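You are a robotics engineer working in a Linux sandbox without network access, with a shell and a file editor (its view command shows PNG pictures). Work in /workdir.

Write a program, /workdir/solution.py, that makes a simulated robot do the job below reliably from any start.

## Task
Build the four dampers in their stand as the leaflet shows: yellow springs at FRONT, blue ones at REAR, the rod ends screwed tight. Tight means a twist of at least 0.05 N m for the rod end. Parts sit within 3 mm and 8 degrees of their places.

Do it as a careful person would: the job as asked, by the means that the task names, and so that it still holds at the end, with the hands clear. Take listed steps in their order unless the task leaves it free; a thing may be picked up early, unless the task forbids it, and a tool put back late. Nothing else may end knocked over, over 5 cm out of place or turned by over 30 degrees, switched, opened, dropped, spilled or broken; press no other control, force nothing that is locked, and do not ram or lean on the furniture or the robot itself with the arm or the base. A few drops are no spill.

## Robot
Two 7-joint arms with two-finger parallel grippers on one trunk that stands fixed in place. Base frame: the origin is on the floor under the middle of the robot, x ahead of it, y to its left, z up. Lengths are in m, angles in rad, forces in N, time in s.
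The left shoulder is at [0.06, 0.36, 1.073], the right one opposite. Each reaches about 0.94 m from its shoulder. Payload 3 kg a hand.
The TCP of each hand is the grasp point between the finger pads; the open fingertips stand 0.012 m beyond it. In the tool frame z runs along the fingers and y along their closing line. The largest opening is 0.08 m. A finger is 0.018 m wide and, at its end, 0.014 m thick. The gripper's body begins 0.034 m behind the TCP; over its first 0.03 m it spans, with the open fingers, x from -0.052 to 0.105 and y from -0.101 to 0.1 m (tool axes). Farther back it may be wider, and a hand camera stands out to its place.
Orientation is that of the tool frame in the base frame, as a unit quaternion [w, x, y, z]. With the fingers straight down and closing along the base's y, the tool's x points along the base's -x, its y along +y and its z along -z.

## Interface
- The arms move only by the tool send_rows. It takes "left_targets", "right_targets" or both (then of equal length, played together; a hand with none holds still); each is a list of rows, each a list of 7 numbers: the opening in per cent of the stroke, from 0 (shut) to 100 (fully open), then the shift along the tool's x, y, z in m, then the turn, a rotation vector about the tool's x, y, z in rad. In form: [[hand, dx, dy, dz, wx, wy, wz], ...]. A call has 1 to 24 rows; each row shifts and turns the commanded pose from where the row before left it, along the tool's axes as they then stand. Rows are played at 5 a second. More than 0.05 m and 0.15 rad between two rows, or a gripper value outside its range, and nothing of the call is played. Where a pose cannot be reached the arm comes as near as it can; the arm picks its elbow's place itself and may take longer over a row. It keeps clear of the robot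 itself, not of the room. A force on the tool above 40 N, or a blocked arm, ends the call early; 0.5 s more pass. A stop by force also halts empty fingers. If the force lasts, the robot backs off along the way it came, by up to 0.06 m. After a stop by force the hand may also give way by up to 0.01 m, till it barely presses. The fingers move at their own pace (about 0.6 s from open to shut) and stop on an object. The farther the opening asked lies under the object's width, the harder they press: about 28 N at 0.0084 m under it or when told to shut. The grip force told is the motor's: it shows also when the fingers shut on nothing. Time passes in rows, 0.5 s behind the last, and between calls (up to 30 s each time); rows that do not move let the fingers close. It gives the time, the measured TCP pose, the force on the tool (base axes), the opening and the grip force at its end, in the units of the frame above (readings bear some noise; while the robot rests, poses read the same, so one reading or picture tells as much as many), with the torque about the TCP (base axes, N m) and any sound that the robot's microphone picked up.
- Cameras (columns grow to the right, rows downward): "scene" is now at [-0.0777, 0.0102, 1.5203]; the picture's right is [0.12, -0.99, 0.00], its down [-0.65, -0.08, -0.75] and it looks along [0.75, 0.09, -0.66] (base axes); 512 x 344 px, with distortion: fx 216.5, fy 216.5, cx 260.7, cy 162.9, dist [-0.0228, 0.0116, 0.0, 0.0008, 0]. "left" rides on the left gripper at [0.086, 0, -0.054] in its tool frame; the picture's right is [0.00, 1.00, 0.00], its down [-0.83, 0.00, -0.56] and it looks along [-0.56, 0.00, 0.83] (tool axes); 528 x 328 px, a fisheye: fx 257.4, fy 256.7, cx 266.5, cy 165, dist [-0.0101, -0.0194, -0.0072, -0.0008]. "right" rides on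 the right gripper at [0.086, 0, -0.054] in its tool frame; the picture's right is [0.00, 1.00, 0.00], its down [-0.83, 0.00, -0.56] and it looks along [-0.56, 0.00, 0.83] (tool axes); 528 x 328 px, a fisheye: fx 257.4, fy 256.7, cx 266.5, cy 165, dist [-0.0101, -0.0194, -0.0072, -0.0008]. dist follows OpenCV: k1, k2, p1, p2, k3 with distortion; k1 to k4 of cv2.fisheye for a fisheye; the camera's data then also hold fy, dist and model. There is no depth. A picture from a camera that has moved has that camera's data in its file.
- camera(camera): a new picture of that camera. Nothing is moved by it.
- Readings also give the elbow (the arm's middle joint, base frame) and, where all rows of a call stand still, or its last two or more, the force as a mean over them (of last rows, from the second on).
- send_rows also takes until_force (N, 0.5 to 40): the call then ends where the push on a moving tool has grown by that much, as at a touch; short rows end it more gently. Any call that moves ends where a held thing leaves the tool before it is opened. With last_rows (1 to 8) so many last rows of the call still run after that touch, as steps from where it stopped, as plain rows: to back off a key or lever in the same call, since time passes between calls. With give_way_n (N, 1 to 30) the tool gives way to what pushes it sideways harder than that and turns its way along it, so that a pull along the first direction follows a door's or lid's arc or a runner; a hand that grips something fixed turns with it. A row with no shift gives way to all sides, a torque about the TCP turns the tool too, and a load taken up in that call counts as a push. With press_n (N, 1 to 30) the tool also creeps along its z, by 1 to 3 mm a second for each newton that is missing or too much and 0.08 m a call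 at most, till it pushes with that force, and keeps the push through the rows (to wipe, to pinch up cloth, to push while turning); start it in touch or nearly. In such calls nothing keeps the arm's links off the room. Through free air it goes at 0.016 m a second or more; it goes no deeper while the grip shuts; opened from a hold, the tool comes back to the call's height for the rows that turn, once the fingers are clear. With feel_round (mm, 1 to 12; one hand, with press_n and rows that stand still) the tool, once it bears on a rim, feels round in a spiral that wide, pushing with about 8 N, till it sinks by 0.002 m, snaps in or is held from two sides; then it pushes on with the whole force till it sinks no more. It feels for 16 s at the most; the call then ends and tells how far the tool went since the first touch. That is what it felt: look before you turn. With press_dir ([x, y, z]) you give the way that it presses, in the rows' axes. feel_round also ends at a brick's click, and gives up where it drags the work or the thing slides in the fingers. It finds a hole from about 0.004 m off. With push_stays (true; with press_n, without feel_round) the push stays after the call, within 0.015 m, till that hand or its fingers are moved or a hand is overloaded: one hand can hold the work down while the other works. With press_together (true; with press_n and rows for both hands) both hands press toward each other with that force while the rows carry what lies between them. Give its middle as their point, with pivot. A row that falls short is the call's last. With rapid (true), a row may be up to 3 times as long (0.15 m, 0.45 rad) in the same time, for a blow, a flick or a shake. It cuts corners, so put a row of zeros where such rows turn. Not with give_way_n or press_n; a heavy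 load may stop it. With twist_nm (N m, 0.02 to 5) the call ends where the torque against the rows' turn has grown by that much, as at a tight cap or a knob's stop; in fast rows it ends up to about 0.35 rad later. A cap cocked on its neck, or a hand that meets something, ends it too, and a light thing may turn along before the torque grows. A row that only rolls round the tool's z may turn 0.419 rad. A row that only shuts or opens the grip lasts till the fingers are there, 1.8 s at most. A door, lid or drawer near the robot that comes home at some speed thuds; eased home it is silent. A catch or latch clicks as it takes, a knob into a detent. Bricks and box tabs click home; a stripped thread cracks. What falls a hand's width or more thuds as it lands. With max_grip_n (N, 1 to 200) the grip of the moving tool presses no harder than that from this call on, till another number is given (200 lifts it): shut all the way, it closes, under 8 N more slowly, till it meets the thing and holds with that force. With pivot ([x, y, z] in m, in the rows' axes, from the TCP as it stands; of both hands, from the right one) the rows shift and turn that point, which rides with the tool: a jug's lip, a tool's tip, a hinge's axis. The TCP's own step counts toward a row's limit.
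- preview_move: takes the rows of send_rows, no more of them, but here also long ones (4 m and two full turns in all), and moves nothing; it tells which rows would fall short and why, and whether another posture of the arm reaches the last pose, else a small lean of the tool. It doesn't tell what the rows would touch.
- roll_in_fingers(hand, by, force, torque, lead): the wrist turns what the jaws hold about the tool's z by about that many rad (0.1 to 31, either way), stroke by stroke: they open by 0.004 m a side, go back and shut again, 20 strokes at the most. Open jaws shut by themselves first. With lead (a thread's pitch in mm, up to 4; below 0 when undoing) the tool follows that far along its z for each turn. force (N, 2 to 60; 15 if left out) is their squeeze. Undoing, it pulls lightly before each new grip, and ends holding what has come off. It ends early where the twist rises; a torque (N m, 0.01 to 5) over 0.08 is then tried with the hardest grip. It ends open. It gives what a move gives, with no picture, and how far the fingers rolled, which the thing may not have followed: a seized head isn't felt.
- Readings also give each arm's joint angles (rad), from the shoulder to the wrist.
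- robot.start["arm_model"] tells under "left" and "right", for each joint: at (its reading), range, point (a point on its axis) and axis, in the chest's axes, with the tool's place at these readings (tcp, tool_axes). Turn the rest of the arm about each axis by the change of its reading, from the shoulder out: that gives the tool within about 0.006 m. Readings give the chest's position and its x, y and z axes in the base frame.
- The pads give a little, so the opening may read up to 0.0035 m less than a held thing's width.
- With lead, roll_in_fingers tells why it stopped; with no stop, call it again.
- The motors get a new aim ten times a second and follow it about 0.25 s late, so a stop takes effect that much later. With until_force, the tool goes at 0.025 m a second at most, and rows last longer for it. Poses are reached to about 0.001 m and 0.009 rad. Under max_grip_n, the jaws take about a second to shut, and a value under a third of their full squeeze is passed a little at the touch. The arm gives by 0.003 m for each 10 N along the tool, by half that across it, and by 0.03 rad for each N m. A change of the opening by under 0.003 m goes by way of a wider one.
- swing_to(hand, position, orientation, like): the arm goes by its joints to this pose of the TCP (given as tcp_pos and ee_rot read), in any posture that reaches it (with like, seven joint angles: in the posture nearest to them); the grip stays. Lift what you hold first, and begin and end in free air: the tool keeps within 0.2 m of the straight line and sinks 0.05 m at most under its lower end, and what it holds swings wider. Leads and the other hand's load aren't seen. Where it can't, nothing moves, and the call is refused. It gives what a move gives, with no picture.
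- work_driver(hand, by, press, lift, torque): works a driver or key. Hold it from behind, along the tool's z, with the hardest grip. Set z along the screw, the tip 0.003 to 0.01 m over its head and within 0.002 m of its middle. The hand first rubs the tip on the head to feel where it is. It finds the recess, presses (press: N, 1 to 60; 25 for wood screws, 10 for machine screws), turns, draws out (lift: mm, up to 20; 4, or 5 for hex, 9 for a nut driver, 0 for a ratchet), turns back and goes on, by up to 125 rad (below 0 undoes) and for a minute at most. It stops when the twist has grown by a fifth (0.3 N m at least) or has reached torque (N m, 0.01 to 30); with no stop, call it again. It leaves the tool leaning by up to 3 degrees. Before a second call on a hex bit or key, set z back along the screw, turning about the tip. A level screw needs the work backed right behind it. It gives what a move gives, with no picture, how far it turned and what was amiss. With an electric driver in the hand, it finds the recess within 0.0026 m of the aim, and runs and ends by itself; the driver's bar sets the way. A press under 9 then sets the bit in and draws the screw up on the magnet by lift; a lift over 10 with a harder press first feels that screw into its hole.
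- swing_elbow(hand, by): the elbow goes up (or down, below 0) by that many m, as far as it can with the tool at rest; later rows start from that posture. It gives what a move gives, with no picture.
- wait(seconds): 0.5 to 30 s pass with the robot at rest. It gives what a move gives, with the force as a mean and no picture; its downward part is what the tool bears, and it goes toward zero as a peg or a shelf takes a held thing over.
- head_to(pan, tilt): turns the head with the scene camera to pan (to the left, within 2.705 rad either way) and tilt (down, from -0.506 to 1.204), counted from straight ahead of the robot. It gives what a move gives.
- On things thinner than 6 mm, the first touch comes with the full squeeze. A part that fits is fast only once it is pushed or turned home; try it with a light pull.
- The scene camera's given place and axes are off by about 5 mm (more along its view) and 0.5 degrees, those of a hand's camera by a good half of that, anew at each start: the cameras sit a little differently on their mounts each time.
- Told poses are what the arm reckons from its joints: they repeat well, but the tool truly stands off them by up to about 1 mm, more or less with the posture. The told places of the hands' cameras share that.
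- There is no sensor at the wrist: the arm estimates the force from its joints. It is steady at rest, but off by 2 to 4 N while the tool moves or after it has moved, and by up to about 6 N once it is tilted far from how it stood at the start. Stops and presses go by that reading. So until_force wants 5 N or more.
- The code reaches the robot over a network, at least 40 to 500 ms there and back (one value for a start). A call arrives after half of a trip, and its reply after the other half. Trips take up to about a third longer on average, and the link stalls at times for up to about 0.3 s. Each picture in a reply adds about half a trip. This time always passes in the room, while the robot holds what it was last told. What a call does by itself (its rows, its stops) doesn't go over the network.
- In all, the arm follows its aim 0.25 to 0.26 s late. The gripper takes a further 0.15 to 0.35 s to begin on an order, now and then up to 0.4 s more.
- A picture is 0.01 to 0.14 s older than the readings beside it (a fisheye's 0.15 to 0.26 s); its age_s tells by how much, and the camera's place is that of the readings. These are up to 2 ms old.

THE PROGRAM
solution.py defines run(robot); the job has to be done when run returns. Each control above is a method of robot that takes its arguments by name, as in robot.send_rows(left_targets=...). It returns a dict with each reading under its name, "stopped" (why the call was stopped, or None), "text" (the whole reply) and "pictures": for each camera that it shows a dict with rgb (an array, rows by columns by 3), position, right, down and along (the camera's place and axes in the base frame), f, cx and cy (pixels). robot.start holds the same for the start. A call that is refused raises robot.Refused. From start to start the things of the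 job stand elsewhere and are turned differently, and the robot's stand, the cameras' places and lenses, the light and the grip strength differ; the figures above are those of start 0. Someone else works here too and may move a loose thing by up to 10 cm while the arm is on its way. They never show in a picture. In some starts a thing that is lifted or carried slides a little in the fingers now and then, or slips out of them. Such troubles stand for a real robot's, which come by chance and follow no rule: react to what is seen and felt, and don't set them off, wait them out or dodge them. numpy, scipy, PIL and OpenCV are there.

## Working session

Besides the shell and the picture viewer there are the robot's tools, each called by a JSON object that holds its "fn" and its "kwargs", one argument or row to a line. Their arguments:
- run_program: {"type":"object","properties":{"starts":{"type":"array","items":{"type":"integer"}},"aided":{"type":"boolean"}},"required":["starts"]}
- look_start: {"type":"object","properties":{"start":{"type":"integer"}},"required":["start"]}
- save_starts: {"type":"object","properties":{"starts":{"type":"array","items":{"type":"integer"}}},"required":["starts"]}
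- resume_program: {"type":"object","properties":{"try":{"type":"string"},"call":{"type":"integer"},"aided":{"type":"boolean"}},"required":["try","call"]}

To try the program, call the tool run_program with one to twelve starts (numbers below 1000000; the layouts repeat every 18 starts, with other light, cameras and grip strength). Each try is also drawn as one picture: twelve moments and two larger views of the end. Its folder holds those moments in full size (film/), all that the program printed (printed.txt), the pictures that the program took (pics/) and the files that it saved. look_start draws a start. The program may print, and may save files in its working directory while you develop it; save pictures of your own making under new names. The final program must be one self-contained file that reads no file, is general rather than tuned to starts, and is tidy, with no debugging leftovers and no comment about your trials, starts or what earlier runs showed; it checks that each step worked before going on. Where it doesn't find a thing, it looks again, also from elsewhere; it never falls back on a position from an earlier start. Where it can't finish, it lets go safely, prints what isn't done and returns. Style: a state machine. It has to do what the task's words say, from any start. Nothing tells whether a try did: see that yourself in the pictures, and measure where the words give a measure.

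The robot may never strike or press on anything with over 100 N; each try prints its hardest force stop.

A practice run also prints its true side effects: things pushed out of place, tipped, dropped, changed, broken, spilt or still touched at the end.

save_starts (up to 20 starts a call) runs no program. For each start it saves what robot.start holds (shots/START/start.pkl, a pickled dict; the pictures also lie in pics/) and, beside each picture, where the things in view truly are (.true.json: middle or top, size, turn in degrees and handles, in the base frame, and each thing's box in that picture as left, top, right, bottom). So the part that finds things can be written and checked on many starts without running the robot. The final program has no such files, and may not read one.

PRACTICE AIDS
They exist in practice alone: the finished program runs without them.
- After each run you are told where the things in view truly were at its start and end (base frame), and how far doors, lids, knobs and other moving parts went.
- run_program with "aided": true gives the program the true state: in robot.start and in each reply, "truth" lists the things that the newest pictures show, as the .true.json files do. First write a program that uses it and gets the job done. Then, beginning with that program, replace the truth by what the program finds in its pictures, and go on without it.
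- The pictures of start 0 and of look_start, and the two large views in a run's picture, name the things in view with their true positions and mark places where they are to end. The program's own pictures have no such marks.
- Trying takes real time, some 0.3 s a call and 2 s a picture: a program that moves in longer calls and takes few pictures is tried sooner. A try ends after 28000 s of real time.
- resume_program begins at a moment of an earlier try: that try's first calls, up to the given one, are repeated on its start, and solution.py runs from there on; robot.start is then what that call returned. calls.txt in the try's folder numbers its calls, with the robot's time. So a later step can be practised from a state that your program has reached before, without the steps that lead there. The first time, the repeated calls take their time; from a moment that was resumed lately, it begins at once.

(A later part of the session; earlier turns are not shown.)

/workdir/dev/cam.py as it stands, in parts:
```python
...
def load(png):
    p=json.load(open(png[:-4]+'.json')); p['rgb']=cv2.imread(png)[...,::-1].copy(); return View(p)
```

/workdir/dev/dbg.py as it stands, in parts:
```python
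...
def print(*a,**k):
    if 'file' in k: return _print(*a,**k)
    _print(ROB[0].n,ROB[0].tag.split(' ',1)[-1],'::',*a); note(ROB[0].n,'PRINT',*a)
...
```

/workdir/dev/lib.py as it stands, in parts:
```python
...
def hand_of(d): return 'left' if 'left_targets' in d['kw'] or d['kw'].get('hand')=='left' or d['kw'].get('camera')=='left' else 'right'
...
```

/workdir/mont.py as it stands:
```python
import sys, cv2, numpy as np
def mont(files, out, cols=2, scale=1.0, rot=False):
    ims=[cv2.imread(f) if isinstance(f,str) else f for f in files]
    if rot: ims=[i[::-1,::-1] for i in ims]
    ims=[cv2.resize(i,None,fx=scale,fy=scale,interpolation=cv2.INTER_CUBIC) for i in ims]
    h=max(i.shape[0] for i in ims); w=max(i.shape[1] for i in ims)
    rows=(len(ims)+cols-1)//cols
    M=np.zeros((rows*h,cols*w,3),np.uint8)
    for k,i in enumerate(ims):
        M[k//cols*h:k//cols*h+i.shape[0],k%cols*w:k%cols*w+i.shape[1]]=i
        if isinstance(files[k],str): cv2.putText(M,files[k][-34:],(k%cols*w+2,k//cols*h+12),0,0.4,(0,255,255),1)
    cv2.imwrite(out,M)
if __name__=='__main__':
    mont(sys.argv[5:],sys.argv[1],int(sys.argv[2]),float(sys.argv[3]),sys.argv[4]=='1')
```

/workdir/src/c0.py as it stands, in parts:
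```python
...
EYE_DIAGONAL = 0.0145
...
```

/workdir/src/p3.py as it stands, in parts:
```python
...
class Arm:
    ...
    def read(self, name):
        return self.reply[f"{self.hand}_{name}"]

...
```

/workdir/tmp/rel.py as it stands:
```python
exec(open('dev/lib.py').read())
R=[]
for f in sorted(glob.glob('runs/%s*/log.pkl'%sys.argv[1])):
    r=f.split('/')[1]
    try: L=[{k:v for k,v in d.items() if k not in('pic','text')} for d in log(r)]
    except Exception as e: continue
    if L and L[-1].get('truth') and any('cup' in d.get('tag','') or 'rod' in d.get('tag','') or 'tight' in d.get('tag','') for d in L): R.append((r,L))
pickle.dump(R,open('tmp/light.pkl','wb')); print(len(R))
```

{"fn": "run_program", "kwargs": {
  "starts": [100,101,102,103,104,105,106,107,108,109,110,111]
}}

```text
start 100: the program ran to its end; ended at 2029 s after 1264 calls; force stops 0; side effects: none; picture: runs/057_start100/film.png
truly, at the start (base frame, m): damper body middle [0.782, 0.331, 0.793], turned -81.0 degrees; damper spring middle [0.609, 0.317, 0.778], turned -63.0 degrees; spring cup middle [0.801, -0.121, 0.758], turned -82.0 degrees; damper body middle [0.789, 0.287, 0.793], turned -81.0 degrees; damper spring middle [0.649, 0.239, 0.778], turned -63.0 degrees; spring cup middle [0.807, -0.165, 0.758], turned -82.0 degrees; damper body middle [0.796, 0.244, 0.793], turned -81.0 degrees; damper spring middle [0.669, 0.2, 0.778], turned -63.0 degrees; spring cup middle [0.814, -0.208, 0.758], turned -82.0 degrees; damper body middle [0.802, 0.2, 0.793], turned -81.0 degrees; damper spring middle [0.629, 0.278, 0.778], turned -63.0 degrees; spring cup middle [0.82, -0.252, 0.758], turned -82.0 degrees; rod end middle [0.757, -0.128, 0.765], turned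 -82.0 degrees; rod end middle [0.764, -0.171, 0.765], turned -82.0 degrees; rod end middle [0.77, -0.215, 0.765], turned -82.0 degrees; rod end middle [0.777, -0.258, 0.765], turned -82.0 degrees
truly, at the end (base frame, m): damper body middle [0.765, -0.05, 0.797], turned -95.0 degrees; damper spring middle [0.765, 0.119, 0.804], turned -57.0 degrees; spring cup middle [0.765, -0.05, 0.832], turned -59.0 degrees; damper body middle [0.765, 0.007, 0.797], turned -95.0 degrees; damper spring middle [0.764, 0.062, 0.804], turned -61.0 degrees; spring cup middle [0.765, 0.006, 0.832], turned -45.0 degrees; damper body middle [0.765, 0.063, 0.797], turned -95.0 degrees; damper spring middle [0.765, 0.007, 0.804], turned -76.0 degrees; spring cup middle [0.765, 0.062, 0.832], turned -27.0 degrees; damper body middle [0.765, 0.119, 0.797], turned -95.0 degrees; damper spring middle [0.765, -0.05, 0.804], turned -63.0 degrees; spring cup middle [0.765, 0.118, 0.832], turned -34.0 degrees; rod end middle [0.765, 0.007, 0.852], turned 150.0 degrees; rod end middle [0.765, -0.05, 0.852], turned 124.0 degrees; rod end middle [0.765, 0.119, 0.852], turned 150.0 degrees; rod end middle [0.765, 0.063, 0.852], turned -23.0 degrees
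All four dampers are built and tight.

start 101: the program ran to its end; ended at 2142 s after 1239 calls; force stops 0; side effects: none; picture: runs/057_start101/film.png
truly, at the start (base frame, m): damper body middle [0.821, 0.387, 0.793], turned -88.0 degrees; damper spring middle [0.741, 0.393, 0.778], turned -102.0 degrees; spring cup middle [0.784, -0.169, 0.758], turned -81.0 degrees; damper body middle [0.823, 0.343, 0.793], turned -88.0 degrees; damper spring middle [0.722, 0.307, 0.778], turned -102.0 degrees; spring cup middle [0.791, -0.213, 0.758], turned -81.0 degrees; damper body middle [0.824, 0.299, 0.793], turned -88.0 degrees; damper spring middle [0.713, 0.264, 0.778], turned -102.0 degrees; spring cup middle [0.798, -0.256, 0.758], turned -81.0 degrees; damper body middle [0.825, 0.255, 0.793], turned -88.0 degrees; damper spring middle [0.731, 0.35, 0.778], turned -102.0 degrees; spring cup middle [0.805, -0.3, 0.758], turned -81.0 degrees; rod end middle [0.741, -0.176, 0.765], turned -81.0 degrees; rod end middle [0.748, -0.22, 0.765], turned -81.0 degrees; rod end middle [0.755, -0.263, 0.765], turned -81.0 degrees; rod end middle [0.762, -0.307, 0.765], turned -81.0 degrees
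truly, at the end (base frame, m): damper body middle [0.765, -0.049, 0.797], turned -95.0 degrees; damper spring middle [0.765, 0.119, 0.804], turned -135.0 degrees; spring cup middle [0.766, -0.049, 0.832], turned -86.0 degrees; damper body middle [0.765, 0.007, 0.797], turned -95.0 degrees; damper spring middle [0.766, 0.062, 0.804], turned -137.0 degrees; spring cup middle [0.765, 0.007, 0.832], turned -47.0 degrees; damper body middle [0.765, 0.063, 0.797], turned -95.0 degrees; damper spring middle [0.765, 0.006, 0.804], turned -119.0 degrees; spring cup middle [0.766, 0.063, 0.832], turned -29.0 degrees; damper body middle [0.765, 0.119, 0.797], turned -94.0 degrees; damper spring middle [0.765, -0.049, 0.804], turned -116.0 degrees; spring cup middle [0.765, 0.119, 0.832], turned -36.0 degrees; rod end middle [0.765, 0.007, 0.852], turned -48.0 degrees; rod end middle [0.765, 0.063, 0.852], turned -31.0 degrees; rod end middle [0.765, -0.049, 0.852], turned -44.0 degrees; rod end middle [0.765, 0.119, 0.852], turned 158.0 degrees
All four dampers are built and tight.

start 102: the program ran to its end; ended at 1969 s after 1259 calls; force stops 0; side effects: none; picture: runs/057_start102/film.png
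truly, at the start (base frame, m): damper body middle [0.808, 0.382, 0.793], turned -92.0 degrees; damper spring middle [0.612, 0.322, 0.778], turned -71.0 degrees; spring cup middle [0.789, -0.215, 0.758], turned -113.0 degrees; damper body middle [0.806, 0.339, 0.793], turned -92.0 degrees; damper spring middle [0.641, 0.238, 0.778], turned -71.0 degrees; spring cup middle [0.771, -0.255, 0.758], turned -113.0 degrees; damper body middle [0.804, 0.295, 0.793], turned -92.0 degrees; damper spring middle [0.655, 0.197, 0.778], turned -71.0 degrees; spring cup middle [0.754, -0.295, 0.758], turned -113.0 degrees; damper body middle [0.802, 0.251, 0.793], turned -92.0 degrees; damper spring middle [0.626, 0.28, 0.778], turned -71.0 degrees; spring cup middle [0.736, -0.336, 0.758], turned -113.0 degrees; rod end middle [0.749, -0.197, 0.765], turned -113.0 degrees; rod end middle [0.731, -0.238, 0.765], turned -113.0 degrees; rod end middle [0.714, -0.278, 0.765], turned -113.0 degrees; rod end middle [0.696, -0.318, 0.765], turned -113.0 degrees
truly, at the end (base frame, m): damper body middle [0.765, -0.049, 0.797], turned -95.0 degrees; damper spring middle [0.765, 0.063, 0.804], turned -59.0 degrees; spring cup middle [0.765, 0.118, 0.832], turned -135.0 degrees; damper body middle [0.765, 0.007, 0.797], turned -95.0 degrees; damper spring middle [0.765, 0.118, 0.804], turned -96.0 degrees; spring cup middle [0.765, 0.063, 0.832], turned -108.0 degrees; damper body middle [0.765, 0.119, 0.797], turned -95.0 degrees; damper spring middle [0.765, 0.007, 0.804], turned -87.0 degrees; spring cup middle [0.765, 0.007, 0.832], turned -127.0 degrees; damper body middle [0.765, 0.063, 0.797], turned -95.0 degrees; damper spring middle [0.765, -0.049, 0.804], turned -88.0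 degrees; spring cup middle [0.765, -0.049, 0.832], turned -110.0 degrees; rod end middle [0.765, 0.063, 0.852], turned 154.0 degrees; rod end middle [0.765, 0.007, 0.852], turned 146.0 degrees; rod end middle [0.765, 0.119, 0.852], turned 165.0 degrees; rod end middle [0.765, -0.049, 0.852], turned 132.0 degrees
run_down: the jaws do not go over the rod end's eye
All four dampers are built and tight.

start 103: the program ran to its end; ended at 2607 s after 1732 calls; force stops 0; side effects: none; picture: runs/057_start103/film.png
truly, at the start (base frame, m): damper body middle [0.88, 0.319, 0.793], turned -108.0 degrees; damper spring middle [0.74, 0.409, 0.778], turned -116.0 degrees; spring cup middle [0.688, -0.091, 0.758], turned -87.0 degrees; damper body middle [0.867, 0.277, 0.793], turned -108.0 degrees; damper spring middle [0.7, 0.33, 0.778], turned -116.0 degrees; spring cup middle [0.69, -0.135, 0.758], turned -87.0 degrees; damper body middle [0.853, 0.236, 0.793], turned -108.0 degrees; damper spring middle [0.681, 0.291, 0.778], turned -116.0 degrees; spring cup middle [0.691, -0.179, 0.758], turned -87.0 degrees; damper body middle [0.839, 0.194, 0.793], turned -108.0 degrees; damper spring middle [0.72, 0.37, 0.778], turned -116.0 degrees; spring cup middle [0.693, -0.223, 0.758], turned -87.0 degrees; rod end middle [0.644, -0.093, 0.765], turned -87.0 degrees; rod end middle [0.646, -0.137, 0.765], turned -87.0 degrees; rod end middle [0.648, -0.181, 0.765], turned -87.0 degrees; rod end middle [0.65, -0.225, 0.765], turned -87.0 degrees
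truly, at the end (base frame, m): damper body middle [0.765, -0.049, 0.797], turned -95.0 degrees; damper spring middle [0.766, 0.119, 0.804], turned -132.0 degrees; spring cup middle [0.765, 0.118, 0.832], turned -93.0 degrees; damper body middle [0.765, 0.119, 0.797], turned -95.0 degrees; damper spring middle [0.765, 0.062, 0.804], turned -136.0 degrees; spring cup middle [0.765, 0.063, 0.832], turned -105.0 degrees; damper body middle [0.765, 0.063, 0.797], turned -95.0 degrees; damper spring middle [0.764, 0.007, 0.804], turned -136.0 degrees; spring cup middle [0.765, -0.05, 0.832], turned -97.0 degrees; damper body middle [0.765, 0.007, 0.797], turned -95.0 degrees; damper spring middle [0.764, -0.049, 0.804], turned -147.0 degrees; spring cup middle [0.764, 0.007, 0.832], turned -45.0 degrees; rod end middle [0.765, 0.063, 0.852], turned 164.0 degrees; rod end middle [0.765, -0.049, 0.852], turned 144.0 degrees; rod end middle [0.765, 0.119, 0.852], turned 169.0 degrees; rod end middle [0.765, 0.007, 0.852], turned -26.0 degrees
carry_part: the body slipped out of the fingers
insert_part: the body does not go in
insert_part: the body does not go in
insert_part: the body does not go in
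insert_part: the body slipped out of the fingers
All four dampers are built and tight.

start 104: the program ran to its end; ended at 2170 s after 1299 calls; force stops 0; side effects: none; picture: runs/057_start104/film.png
truly, at the start (base frame, m): damper body middle [0.853, 0.402, 0.793], turned -72.0 degrees; damper spring middle [0.626, 0.266, 0.778], turned -93.0 degrees; spring cup middle [0.755, -0.23, 0.758], turned -112.0 degrees; damper body middle [0.867, 0.36, 0.793], turned -72.0 degrees; damper spring middle [0.622, 0.178, 0.778], turned -93.0 degrees; spring cup middle [0.739, -0.271, 0.758], turned -112.0 degrees; damper body middle [0.881, 0.319, 0.793], turned -72.0 degrees; damper spring middle [0.62, 0.134, 0.778], turned -93.0 degrees; spring cup middle [0.722, -0.312, 0.758], turned -112.0 degrees; damper body middle [0.895, 0.277, 0.793], turned -72.0 degrees; damper spring middle [0.624, 0.222, 0.778], turned -93.0 degrees; spring cup middle [0.706, -0.353, 0.758], turned -112.0 degrees; rod end middle [0.714, -0.214, 0.765], turned -112.0 degrees; rod end middle [0.698, -0.255, 0.765], turned -112.0 degrees; rod end middle [0.681, -0.296, 0.765], turned -112.0 degrees; rod end middle [0.665, -0.337, 0.765], turned -112.0 degrees
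truly, at the end (base frame, m): damper body middle [0.765, -0.05, 0.797], turned -93.0 degrees; damper spring middle [0.765, 0.062, 0.804], turned -122.0 degrees; spring cup middle [0.765, 0.119, 0.832], turned -90.0 degrees; damper body middle [0.765, 0.007, 0.797], turned -92.0 degrees; damper spring middle [0.765, 0.119, 0.804], turned -127.0 degrees; spring cup middle [0.765, 0.063, 0.832], turned -92.0 degrees; damper body middle [0.765, 0.063, 0.797], turned -88.0 degrees; damper spring middle [0.764, 0.007, 0.804], turned -109.0 degrees; spring cup middle [0.764, 0.007, 0.832], turned -130.0 degrees; damper body middle [0.765, 0.119, 0.797], turned -91.0 degrees; damper spring middle [0.764, -0.049, 0.804], turned -106.0 degrees; spring cup middle [0.765, -0.05, 0.832], turned -118.0 degrees; rod end middle [0.765, 0.063, 0.852], turned 158.0 degrees; rod end middle [0.765, 0.007, 0.852], turned 137.0 degrees; rod end middle [0.765, 0.119, 0.852], turned 163.0 degrees; rod end middle [0.765, -0.05, 0.852], turned 142.0 degrees
check_part: the cup is not seen in its place
All four dampers are built and tight.

start 105: the program ran to its end; ended at 2058 s after 1285 calls; force stops 0; side effects: none; picture: runs/057_start105/film.png
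truly, at the start (base frame, m): damper body middle [0.775, 0.372, 0.793], turned -66.0 degrees; damper spring middle [0.672, 0.242, 0.778], turned -88.0 degrees; spring cup middle [0.658, -0.125, 0.758], turned -73.0 degrees; damper body middle [0.793, 0.332, 0.793], turned -66.0 degrees; damper spring middle [0.675, 0.154, 0.778], turned -88.0 degrees; spring cup middle [0.67, -0.167, 0.758], turned -73.0 degrees; damper body middle [0.811, 0.292, 0.793], turned -66.0 degrees; damper spring middle [0.677, 0.11, 0.778], turned -88.0 degrees; spring cup middle [0.683, -0.209, 0.758], turned -73.0 degrees; damper body middle [0.829, 0.251, 0.793], turned -66.0 degrees; damper spring middle [0.674, 0.198, 0.778], turned -88.0 degrees; spring cup middle [0.695, -0.251, 0.758], turned -73.0 degrees; rod end middle [0.615, -0.137, 0.765], turned -73.0 degrees; rod end middle [0.628, -0.179, 0.765], turned -73.0 degrees; rod end middle [0.641, -0.221, 0.765], turned -73.0 degrees; rod end middle [0.653, -0.264, 0.765], turned -73.0 degrees
truly, at the end (base frame, m): damper body middle [0.765, -0.049, 0.797], turned -95.0 degrees; damper spring middle [0.766, 0.064, 0.804], turned -49.0 degrees; spring cup middle [0.765, -0.049, 0.832], turned -86.0 degrees; damper body middle [0.765, 0.007, 0.797], turned -95.0 degrees; damper spring middle [0.765, 0.119, 0.804], turned -62.0 degrees; spring cup middle [0.765, 0.007, 0.832], turned -48.0 degrees; damper body middle [0.765, 0.063, 0.797], turned -93.0 degrees; damper spring middle [0.765, 0.006, 0.804], turned -96.0 degrees; spring cup middle [0.765, 0.064, 0.832], turned -17.0 degrees; damper body middle [0.765, 0.119, 0.797], turned -91.0 degrees; damper spring middle [0.764, -0.049, 0.804], turned -132.0 degrees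; spring cup middle [0.765, 0.12, 0.832], turned -35.0 degrees; rod end middle [0.765, 0.063, 0.852], turned -15.0 degrees; rod end middle [0.765, -0.049, 0.852], turned -50.0 degrees; rod end middle [0.765, 0.007, 0.852], turned -27.0 degrees; rod end middle [0.765, 0.119, 0.852], turned 156.0 degrees
check_part: the cup is not seen in its place
All four dampers are built and tight.

start 106: the program ran to its end; ended at 2221 s after 1326 calls; force stops 0; side effects: none; picture: runs/057_start106/film.png
truly, at the start (base frame, m): damper body middle [0.823, 0.386, 0.793], turned -89.0 degrees; damper spring middle [0.625, 0.297, 0.778], turned -56.0 degrees; spring cup middle [0.669, -0.058, 0.758], turned -61.0 degrees; damper body middle [0.825, 0.342, 0.793], turned -89.0 degrees; damper spring middle [0.675, 0.224, 0.778], turned -56.0 degrees; spring cup middle [0.691, -0.097, 0.758], turned -61.0 degrees; damper body middle [0.826, 0.298, 0.793], turned -89.0 degrees; damper spring middle [0.699, 0.188, 0.778], turned -56.0 degrees; spring cup middle [0.712, -0.135, 0.758], turned -61.0 degrees; damper body middle [0.827, 0.254, 0.793], turned -89.0 degrees; damper spring middle [0.65, 0.261, 0.778], turned -56.0 degrees; spring cup middle [0.733, -0.174, 0.758], turned -61.0 degrees; rod end middle [0.631, -0.079, 0.765], turned -61.0 degrees; rod end middle [0.652, -0.118, 0.765], turned -61.0 degrees; rod end middle [0.673, -0.156, 0.765], turned -61.0 degrees; rod end middle [0.695, -0.195, 0.765], turned -61.0 degrees
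truly, at the end (base frame, m): damper body middle [0.765, -0.049, 0.797], turned -94.0 degrees; damper spring middle [0.765, 0.118, 0.804], turned -60.0 degrees; spring cup middle [0.766, -0.049, 0.832], turned -63.0 degrees; damper body middle [0.765, 0.007, 0.797], turned -95.0 degrees; damper spring middle [0.765, 0.063, 0.804], turned -57.0 degrees; spring cup middle [0.765, 0.006, 0.832], turned -47.0 degrees; damper body middle [0.765, 0.119, 0.797], turned -95.0 degrees; damper spring middle [0.765, 0.006, 0.804], turned -66.0 degrees; spring cup middle [0.765, 0.063, 0.832], turned -28.0 degrees; damper body middle [0.765, 0.063, 0.797], turned -95.0 degrees; damper spring middle [0.765, -0.049, 0.804], turned -74.0 degrees; spring cup middle [0.765, 0.118, 0.832], turned -35.0 degrees; rod end middle [0.765, -0.049, 0.852], turned -49.0 degrees; rod end middle [0.765, 0.119, 0.852], turned -10.0 degrees; rod end middle [0.765, 0.007, 0.852], turned -43.0 degrees; rod end middle [0.765, 0.063, 0.852], turned -8.0 degrees
run_down: the rod end does not run down
All four dampers are built and tight.

start 107: the program ran to its end; ended at 1894 s after 1275 calls; force stops 0; side effects: none; picture: runs/057_start107/film.png
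truly, at the start (base frame, m): damper body middle [0.812, 0.4, 0.793], turned -66.0 degrees; damper spring middle [0.65, 0.326, 0.778], turned -62.0 degrees; spring cup middle [0.81, -0.139, 0.758], turned -95.0 degrees; damper body middle [0.83, 0.36, 0.793], turned -66.0 degrees; damper spring middle [0.692, 0.249, 0.778], turned -62.0 degrees; spring cup middle [0.806, -0.183, 0.758], turned -95.0 degrees; damper body middle [0.848, 0.319, 0.793], turned -66.0 degrees; damper spring middle [0.712, 0.21, 0.778], turned -62.0 degrees; spring cup middle [0.802, -0.227, 0.758], turned -95.0 degrees; damper body middle [0.866, 0.279, 0.793], turned -66.0 degrees; damper spring middle [0.671, 0.288, 0.778], turned -62.0 degrees; spring cup middle [0.799, -0.271, 0.758], turned -95.0 degrees; rod end middle [0.766, -0.136, 0.765], turned -95.0 degrees; rod end middle [0.762, -0.18, 0.765], turned -95.0 degrees; rod end middle [0.758, -0.223, 0.765], turned -95.0 degrees; rod end middle [0.755, -0.267, 0.765], turned -95.0 degrees
truly, at the end (base frame, m): damper body middle [0.765, -0.049, 0.797], turned -95.0 degrees; damper spring middle [0.765, 0.12, 0.804], turned -63.0 degrees; spring cup middle [0.766, -0.049, 0.832], turned -125.0 degrees; damper body middle [0.765, 0.007, 0.797], turned -95.0 degrees; damper spring middle [0.766, 0.063, 0.804], turned -61.0 degrees; spring cup middle [0.765, 0.007, 0.832], turned -129.0 degrees; damper body middle [0.765, 0.063, 0.797], turned -95.0 degrees; damper spring middle [0.765, 0.008, 0.804], turned -73.0 degrees; spring cup middle [0.765, 0.119, 0.832], turned -122.0 degrees; damper body middle [0.765, 0.119, 0.797], turned -95.0 degrees; damper spring middle [0.765, -0.049, 0.804], turned -102.0 degrees; spring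 cup middle [0.765, 0.063, 0.832], turned -80.0 degrees; rod end middle [0.765, 0.063, 0.852], turned 157.0 degrees; rod end middle [0.765, 0.007, 0.852], turned 150.0 degrees; rod end middle [0.765, 0.119, 0.852], turned 168.0 degrees; rod end middle [0.765, -0.049, 0.852], turned 139.0 degrees
All four dampers are built and tight.

start 108: the program ran to its end; ended at 2153 s after 1248 calls; force stops 0; side effects: none; picture: runs/057_start108/film.png
truly, at the start (base frame, m): damper body middle [0.791, 0.429, 0.793], turned -97.0 degrees; damper spring middle [0.643, 0.36, 0.778], turned -71.0 degrees; spring cup middle [0.78, -0.146, 0.758], turned -112.0 degrees; damper body middle [0.786, 0.385, 0.793], turned -97.0 degrees; damper spring middle [0.672, 0.277, 0.778], turned -71.0 degrees; spring cup middle [0.764, -0.187, 0.758], turned -112.0 degrees; damper body middle [0.781, 0.341, 0.793], turned -97.0 degrees; damper spring middle [0.686, 0.236, 0.778], turned -71.0 degrees; spring cup middle [0.747, -0.227, 0.758], turned -112.0 degrees; damper body middle [0.776, 0.298, 0.793], turned -97.0 degrees; damper spring middle [0.658, 0.319, 0.778], turned -71.0 degrees; spring cup middle [0.73, -0.268, 0.758], turned -112.0 degrees; rod end middle [0.74, -0.129, 0.765], turned -112.0 degrees; rod end middle [0.723, -0.17, 0.765], turned -112.0 degrees; rod end middle [0.706, -0.211, 0.765], turned -112.0 degrees; rod end middle [0.689, -0.251, 0.765], turned -112.0 degrees
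truly, at the end (base frame, m): damper body middle [0.765, -0.049, 0.797], turned -95.0 degrees; damper spring middle [0.766, 0.119, 0.804], turned -54.0 degrees; spring cup middle [0.765, -0.049, 0.832], turned -84.0 degrees; damper body middle [0.765, 0.007, 0.797], turned -95.0 degrees; damper spring middle [0.765, 0.063, 0.804], turned -54.0 degrees; spring cup middle [0.765, 0.007, 0.832], turned -127.0 degrees; damper body middle [0.765, 0.118, 0.797], turned -89.0 degrees; damper spring middle [0.765, 0.007, 0.804], turned -77.0 degrees; spring cup middle [0.765, 0.119, 0.832], turned -115.0 degrees; damper body middle [0.765, 0.063, 0.797], turned -93.0 degrees; damper spring middle [0.765, -0.049, 0.804], turned -89.0 degrees; spring cup middle [0.765, 0.063, 0.832], turned -96.0 degrees; rod end middle [0.765, 0.063, 0.852], turned 155.0 degrees; rod end middle [0.765, 0.007, 0.852], turned 145.0 degrees; rod end middle [0.765, 0.118, 0.852], turned 156.0 degrees; rod end middle [0.765, -0.049, 0.852], turned 142.0 degrees
All four dampers are built and tight.

start 109: the program ran to its end; ended at 1862 s after 1228 calls; force stops 0; side effects: none; picture: runs/057_start109/film.png
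truly, at the start (base frame, m): damper body middle [0.837, 0.321, 0.793], turned -98.0 degrees; damper spring middle [0.734, 0.309, 0.778], turned -126.0 degrees; spring cup middle [0.824, -0.196, 0.758], turned -72.0 degrees; damper body middle [0.831, 0.278, 0.793], turned -98.0 degrees; damper spring middle [0.682, 0.238, 0.778], turned -126.0 degrees; spring cup middle [0.837, -0.238, 0.758], turned -72.0 degrees; damper body middle [0.825, 0.234, 0.793], turned -98.0 degrees; damper spring middle [0.656, 0.202, 0.778], turned -126.0 degrees; spring cup middle [0.851, -0.28, 0.758], turned -72.0 degrees; damper body middle [0.82, 0.19, 0.793], turned -98.0 degrees; damper spring middle [0.708, 0.273, 0.778], turned -126.0 degrees; spring cup middle [0.864, -0.322, 0.758], turned -72.0 degrees; rod end middle [0.782, -0.209, 0.765], turned -72.0 degrees; rod end middle [0.795, -0.251, 0.765], turned -72.0 degrees; rod end middle [0.809, -0.293, 0.765], turned -72.0 degrees; rod end middle [0.822, -0.335, 0.765], turned -72.0 degrees
truly, at the end (base frame, m): damper body middle [0.765, -0.049, 0.797], turned -95.0 degrees; damper spring middle [0.765, 0.063, 0.804], turned -136.0 degrees; spring cup middle [0.765, -0.049, 0.832], turned -76.0 degrees; damper body middle [0.765, 0.007, 0.797], turned -95.0 degrees; damper spring middle [0.766, 0.12, 0.804], turned 123.0 degrees; spring cup middle [0.764, 0.007, 0.832], turned -47.0 degrees; damper body middle [0.765, 0.063, 0.797], turned -95.0 degrees; damper spring middle [0.764, 0.007, 0.804], turned -135.0 degrees; spring cup middle [0.765, 0.063, 0.832], turned -37.0 degrees; damper body middle [0.765, 0.119, 0.797], turned -95.0 degrees; damper spring middle [0.765, -0.049, 0.804], turned -146.0 degrees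; spring cup middle [0.766, 0.119, 0.832], turned -144.0 degrees; rod end middle [0.765, -0.049, 0.852], turned -38.0 degrees; rod end middle [0.765, 0.119, 0.852], turned -10.0 degrees; rod end middle [0.765, 0.007, 0.852], turned -43.0 degrees; rod end middle [0.765, 0.063, 0.852], turned -34.0 degrees
All four dampers are built and tight.

start 110: the program ran to its end; ended at 1948 s after 1267 calls; force stops 0; side effects: none; picture: runs/057_start110/film.png
truly, at the start (base frame, m): damper body middle [0.833, 0.368, 0.793], turned -69.0 degrees; damper spring middle [0.664, 0.403, 0.778], turned -73.0 degrees; spring cup middle [0.66, -0.11, 0.758], turned -75.0 degrees; damper body middle [0.849, 0.327, 0.793], turned -69.0 degrees; damper spring middle [0.69, 0.318, 0.778], turned -73.0 degrees; spring cup middle [0.672, -0.153, 0.758], turned -75.0 degrees; damper body middle [0.864, 0.286, 0.793], turned -69.0 degrees; damper spring middle [0.703, 0.276, 0.778], turned -73.0 degrees; spring cup middle [0.684, -0.195, 0.758], turned -75.0 degrees; damper body middle [0.88, 0.245, 0.793], turned -69.0 degrees; damper spring middle [0.677, 0.36, 0.778], turned -73.0 degrees; spring cup middle [0.695, -0.238, 0.758], turned -75.0 degrees; rod end middle [0.618, -0.122, 0.765], turned -75.0 degrees; rod end middle [0.629, -0.164, 0.765], turned -75.0 degrees; rod end middle [0.641, -0.207, 0.765], turned -75.0 degrees; rod end middle [0.653, -0.249, 0.765], turned -75.0 degrees
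truly, at the end (base frame, m): damper body middle [0.765, -0.049, 0.797], turned -95.0 degrees; damper spring middle [0.765, 0.118, 0.804], turned -56.0 degrees; spring cup middle [0.765, -0.049, 0.832], turned -82.0 degrees; damper body middle [0.765, 0.007, 0.797], turned -95.0 degrees; damper spring middle [0.765, 0.063, 0.804], turned -56.0 degrees; spring cup middle [0.765, 0.007, 0.832], turned -52.0 degrees; damper body middle [0.765, 0.063, 0.797], turned -95.0 degrees; damper spring middle [0.765, 0.007, 0.804], turned -90.0 degrees; spring cup middle [0.765, 0.063, 0.832], turned -26.0 degrees; damper body middle [0.765, 0.119, 0.797], turned -95.0 degrees; damper spring middle [0.764, -0.049, 0.804], turned -90.0 degrees; spring cup middle [0.765, 0.118, 0.832], turned -36.0 degrees; rod end middle [0.765, 0.007, 0.852], turned -23.0 degrees; rod end middle [0.765, 0.063, 0.852], turned -11.0 degrees; rod end middle [0.765, -0.049, 0.852], turned -41.0 degrees; rod end middle [0.765, 0.119, 0.852], turned 168.0 degrees
All four dampers are built and tight.

start 111: the program ran to its end; ended at 1952 s after 1227 calls; force stops 0; side effects: none; picture: runs/057_start111/film.png
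truly, at the start (base frame, m): damper body middle [0.811, 0.395, 0.793], turned -107.0 degrees; damper spring middle [0.684, 0.266, 0.778], turned -86.0 degrees; spring cup middle [0.72, -0.173, 0.758], turned -108.0 degrees; damper body middle [0.798, 0.353, 0.793], turned -107.0 degrees; damper spring middle [0.69, 0.178, 0.778], turned -86.0 degrees; spring cup middle [0.707, -0.214, 0.758], turned -108.0 degrees; damper body middle [0.785, 0.311, 0.793], turned -107.0 degrees; damper spring middle [0.693, 0.134, 0.778], turned -86.0 degrees; spring cup middle [0.693, -0.256, 0.758], turned -108.0 degrees; damper body middle [0.771, 0.269, 0.793], turned -107.0 degrees; damper spring middle [0.687, 0.222, 0.778], turned -86.0 degrees; spring cup middle [0.679, -0.298, 0.758], turned -108.0 degrees; rod end middle [0.679, -0.159, 0.765], turned -108.0 degrees; rod end middle [0.665, -0.201, 0.765], turned -108.0 degrees; rod end middle [0.651, -0.242, 0.765], turned -108.0 degrees; rod end middle [0.637, -0.284, 0.765], turned -108.0 degrees
truly, at the end (base frame, m): damper body middle [0.765, -0.049, 0.797], turned -94.0 degrees; damper spring middle [0.764, 0.063, 0.804], turned -60.0 degrees; spring cup middle [0.765, 0.119, 0.832], turned -92.0 degrees; damper body middle [0.765, 0.007, 0.797], turned -95.0 degrees; damper spring middle [0.766, 0.118, 0.804], turned -52.0 degrees; spring cup middle [0.765, 0.063, 0.832], turned -108.0 degrees; damper body middle [0.765, 0.063, 0.797], turned -92.0 degrees; damper spring middle [0.765, 0.008, 0.804], turned -86.0 degrees; spring cup middle [0.765, 0.007, 0.832], turned -127.0 degrees; damper body middle [0.765, 0.119, 0.797], turned -90.0 degrees; damper spring middle [0.766, -0.05, 0.804], turned -93.0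 degrees; spring cup middle [0.766, -0.049, 0.832], turned -114.0 degrees; rod end middle [0.765, 0.063, 0.852], turned 179.0 degrees; rod end middle [0.765, 0.007, 0.852], turned 146.0 degrees; rod end middle [0.765, 0.119, 0.852], turned 166.0 degrees; rod end middle [0.765, -0.049, 0.852], turned 140.0 degrees
All four dampers are built and tight.
```

```bash
cd /workdir; cp solution.py tmp/final_057.py; rm -rf tmp/src_057; cp -r src tmp/src_057; for r in runs/057*; do echo == $r; cut -c1-130 $r/printed.txt | head -20; done
```

```text
== runs/057_start100
All four dampers are built and tight.
== runs/057_start101
All four dampers are built and tight.
== runs/057_start102
run_down: the jaws do not go over the rod end's eye
All four dampers are built and tight.
== runs/057_start103
carry_part: the body slipped out of the fingers
insert_part: the body does not go in
insert_part: the body does not go in
insert_part: the body does not go in
insert_part: the body slipped out of the fingers
All four dampers are built and tight.
== runs/057_start104
check_part: the cup is not seen in its place
All four dampers are built and tight.
== runs/057_start105
check_part: the cup is not seen in its place
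All four dampers are built and tight.
== runs/057_start106
run_down: the rod end does not run down
All four dampers are built and tight.
== runs/057_start107
All four dampers are built and tight.
== runs/057_start108
All four dampers are built and tight.
== runs/057_start109
All four dampers are built and tight.
== runs/057_start110
All four dampers are built and tight.
== runs/057_start111
All four dampers are built and tight.
```

```bash
cd /workdir && ls runs/057_start103 runs/057_start103/film | head -40; sed -n '1200,1203p' runs/057_start103/calls.txt | cut -c1-250; python3 tmp/rel.py 055; cat > tmp/tq.py <<'E'
exec(open('dev/lib.py').read())
from itertools import groupby
A=[]
for r,L in pickle.load(open('tmp/light.pkl','rb')):
    o=[]
    for tag,g in groupby(L,key=lambda d:d['tag']):
        if not tag.startswith('tighten '): continue
        g=list(g); h=hand_of(g[0]); tz=np.array([d[h+'_torque'][2] for d in g]); f=np.array([d[h+'_grasp_force'] for d in g]); w=np.array([d[h+'_gripper_width'] for d in g])
        tw=f*(np.sqrt(np.maximum(EYE_DIAGONAL**2-w**2,0))+.2*w)
        o.append('%.3f/%.3f'%(tw.max(),np.abs(tz-np.median(tz[:2])).max()))
    print(r,*o)
E
python3 tmp/tq.py
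```

```text
runs/057_start103:
calls.txt
film
film.png
pics
printed.txt
solution.py

runs/057_start103/film:
00_0s.png
01_55s.png
02_137s.png
03_233s.png
04_360s.png
05_686s.png
06_849s.png
07_1167s.png
08_1439s.png
09_1770s.png
10_2417s.png
11_2607s.png
1200 1838.3 s send_rows
1201 1839.4 s send_rows
1202 1840.6 s send_rows
1203 1841.8 s send_rows
12
055_start50 0.094/0.225 0.082/0.155 0.076/0.315 0.088/0.130
055_start51 0.089/0.215 0.085/0.170 0.080/0.260 0.083/0.200
055_start52 0.080/0.310 0.090/0.185 0.085/0.255 0.096/0.180
055_start53 0.082/0.160 0.077/0.260 0.086/0.255 0.077/0.360
055_start54 0.082/0.210 0.086/0.195
055_start55 0.117/0.160 0.116/0.155 0.115/0.345 0.095/0.415
055_start56 0.084/0.180 0.081/0.145 0.086/0.100 0.092/0.135
055_start57 0.085/0.140 0.082/0.230 0.078/0.225 0.083/0.225
055_start58 0.084/0.195 0.250/0.325 0.091/0.125 0.087/0.085 0.097/0.115
055_start59 0.093/0.220 0.083/0.120 0.082/0.100 0.085/0.225
055_start60 0.087/0.175 0.084/0.215 0.081/0.290 0.081/0.150
055_start61 0.099/0.300 0.076/0.100 0.092/0.140 0.080/0.220
```

View /workdir/runs/057_start103/film.png

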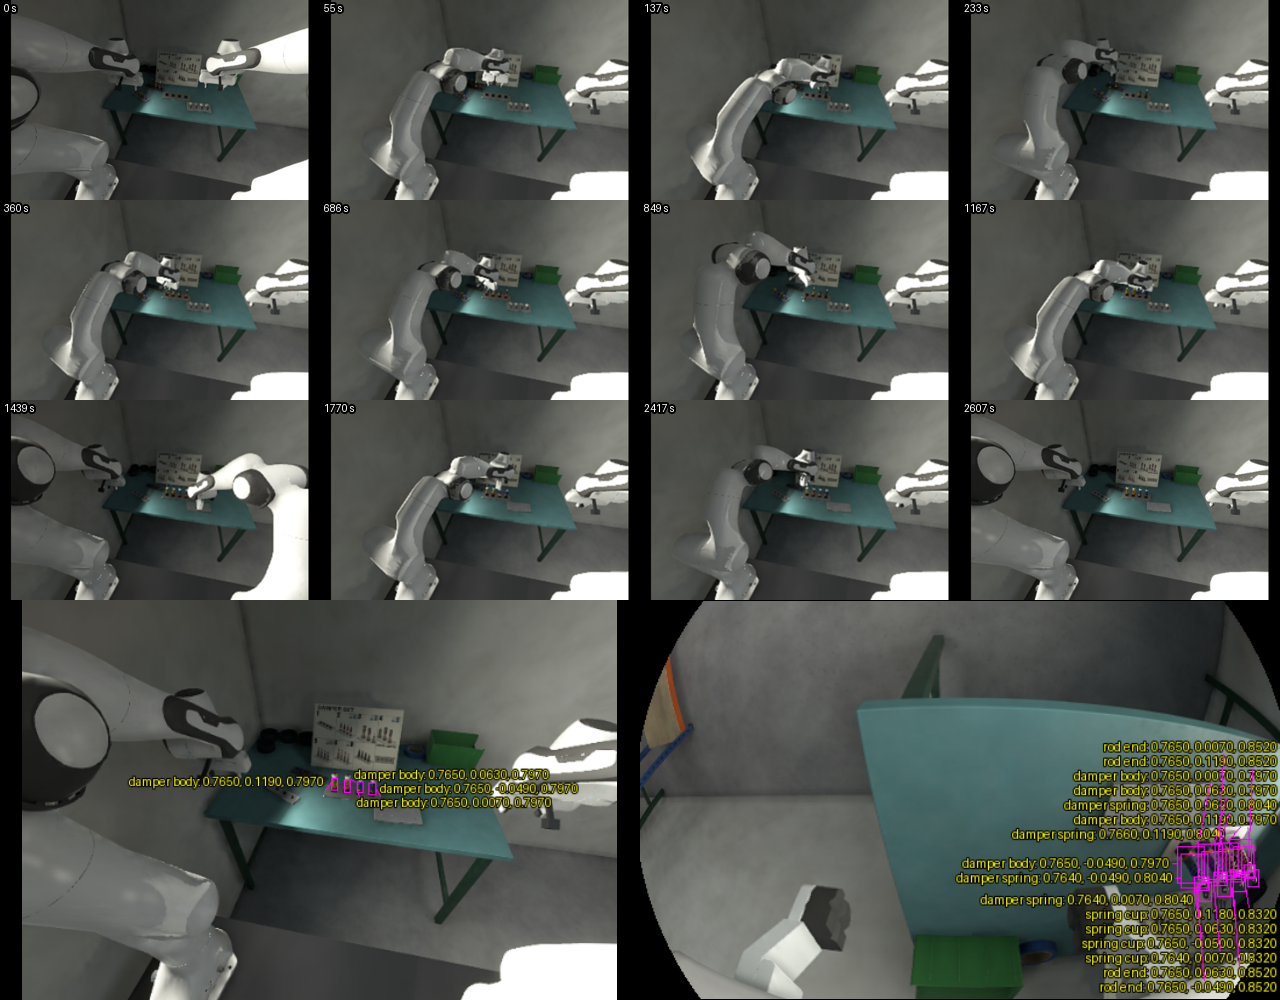

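```bash
cd /workdir && cmp solution.py tmp/final_057.py && echo same && ls runs | tail -14 && ls runs/057_start104 && ls runs/057_start104/pics | tail -8 && ls runs/057_start104/film && cat mont.py
```

```text
same
056_start66
056_start67
057_start100
057_start101
057_start102
057_start103
057_start104
057_start105
057_start106
057_start107
057_start108
057_start109
057_start110
057_start111
calls.txt
film
film.png
pics
printed.txt
solution.py
953_left.json
953_left.png
965_left.json
965_left.png
980_left.json
980_left.png
992_left.json
992_left.png
00_0s.png
01_57s.png
02_113s.png
03_207s.png
04_324s.png
05_497s.png
06_733s.png
07_904s.png
08_1120s.png
09_1451s.png
10_1786s.png
11_2170s.png
import sys, cv2, numpy as np
def mont(files, out, cols=2, scale=1.0, rot=False):
    ims=[cv2.imread(f) if isinstance(f,str) else f for f in files]
    if rot: ims=[i[::-1,::-1] for i in ims]
    ims=[cv2.resize(i,None,fx=scale,fy=scale,interpolation=cv2.INTER_CUBIC) for i in ims]
    h=max(i.shape[0] for i in ims); w=max(i.shape[1] for i in ims)
    rows=(len(ims)+cols-1)//cols
    M=np.zeros((rows*h,cols*w,3),np.uint8)
    for k,i in enumerate(ims):
        M[k//cols*h:k//cols*h+i.shape[0],k%cols*w:k%cols*w+i.shape[1]]=i
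        if isinstance(files[k],str): cv2.putText(M,files[k][-34:],(k%cols*w+2,k//cols*h+12),0,0.4,(0,255,255),1)
    cv2.imwrite(out,M)
if __name__=='__main__':
    mont(sys.argv[5:],sys.argv[1],int(sys.argv[2]),float(sys.argv[3]),sys.argv[4]=='1')
```

```bash
cd /workdir && for s in 100 101 102 103 104 105 106 107 108 109 110 111; do echo "== $s"; cat runs/057_start$s/printed.txt | cut -c1-200 | head -30; done
```

```text
== 100
All four dampers are built and tight.
== 101
All four dampers are built and tight.
== 102
run_down: the jaws do not go over the rod end's eye
All four dampers are built and tight.
== 103
carry_part: the body slipped out of the fingers
insert_part: the body does not go in
insert_part: the body does not go in
insert_part: the body does not go in
insert_part: the body slipped out of the fingers
All four dampers are built and tight.
== 104
check_part: the cup is not seen in its place
All four dampers are built and tight.
== 105
check_part: the cup is not seen in its place
All four dampers are built and tight.
== 106
run_down: the rod end does not run down
All four dampers are built and tight.
== 107
All four dampers are built and tight.
== 108
All four dampers are built and tight.
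== 109
All four dampers are built and tight.
== 110
All four dampers are built and tight.
== 111
All four dampers are built and tight.
```

```bash
cd /workdir && for s in 100 101 102 103 104 105 106 107 108 109 110 111; do echo "== $s: $(ls runs/057_start$s/pics/*.png | wc -l)  last: $(ls runs/057_start$s/pics | grep png | sort -n | tail -4 | tr '\n' ' ')"; done; tail -30 runs/057_start104/calls.txt | cut -c1-200; python3 -c "
from PIL import Image
print(Image.open('runs/057_start104/film.png').size, Image.open('runs/057_start104/film/11_2170s.png').size)"
```

```text
== 100: 158  last: 1323_left.png 1327_right.png 1329_right.png 1331_right.png 
== 101: 158  last: 1301_left.png 1305_right.png 1307_right.png 1309_right.png 
== 102: 170  last: 1318_left.png 1322_right.png 1324_right.png 1326_right.png 
== 103: 283  last: 1795_left.png 1799_right.png 1801_right.png 1803_right.png 
== 104: 165  last: 1358_left.png 1362_right.png 1364_right.png 1366_right.png 
== 105: 166  last: 1344_left.png 1348_right.png 1350_right.png 1352_right.png 
== 106: 184  last: 1389_left.png 1393_right.png 1395_right.png 1397_right.png 
== 107: 158  last: 1334_left.png 1338_right.png 1340_right.png 1342_right.png 
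== 108: 162  last: 1308_left.png 1312_right.png 1314_right.png 1316_right.png 
== 109: 157  last: 1286_left.png 1290_right.png 1292_right.png 1294_right.png 
== 110: 158  last: 1325_left.png 1329_right.png 1331_right.png 1333_right.png 
== 111: 158  last: 1285_left.png 1289_right.png 1291_right.png 1293_right.png 
1270 2118.8 s send_rows
1271 2120.6 s send_rows
1272 2123.3 s send_rows
1273 2123.4 s camera
1274 2126.0 s send_rows
1275 2126.2 s camera
1276 2128.8 s send_rows
1277 2129.0 s camera
1278 2133.3 s send_rows
1279 2133.5 s camera
1280 2136.1 s send_rows
1281 2136.2 s camera
1282 2138.8 s send_rows
1283 2139.0 s camera
1284 2143.4 s send_rows
1285 2143.6 s camera
1286 2146.2 s send_rows
1287 2146.3 s camera
1288 2148.9 s send_rows
1289 2149.1 s camera
1290 2153.4 s send_rows
1291 2154.3 s swing_to
1292 2158.2 s send_rows
1293 2158.3 s camera
1294 2160.9 s send_rows
1295 2161.2 s camera
1296 2163.8 s send_rows
1297 2164.1 s camera
1298 2168.2 s send_rows
1299 2169.6 s swing_to
(1280, 1000) (640, 400)
```

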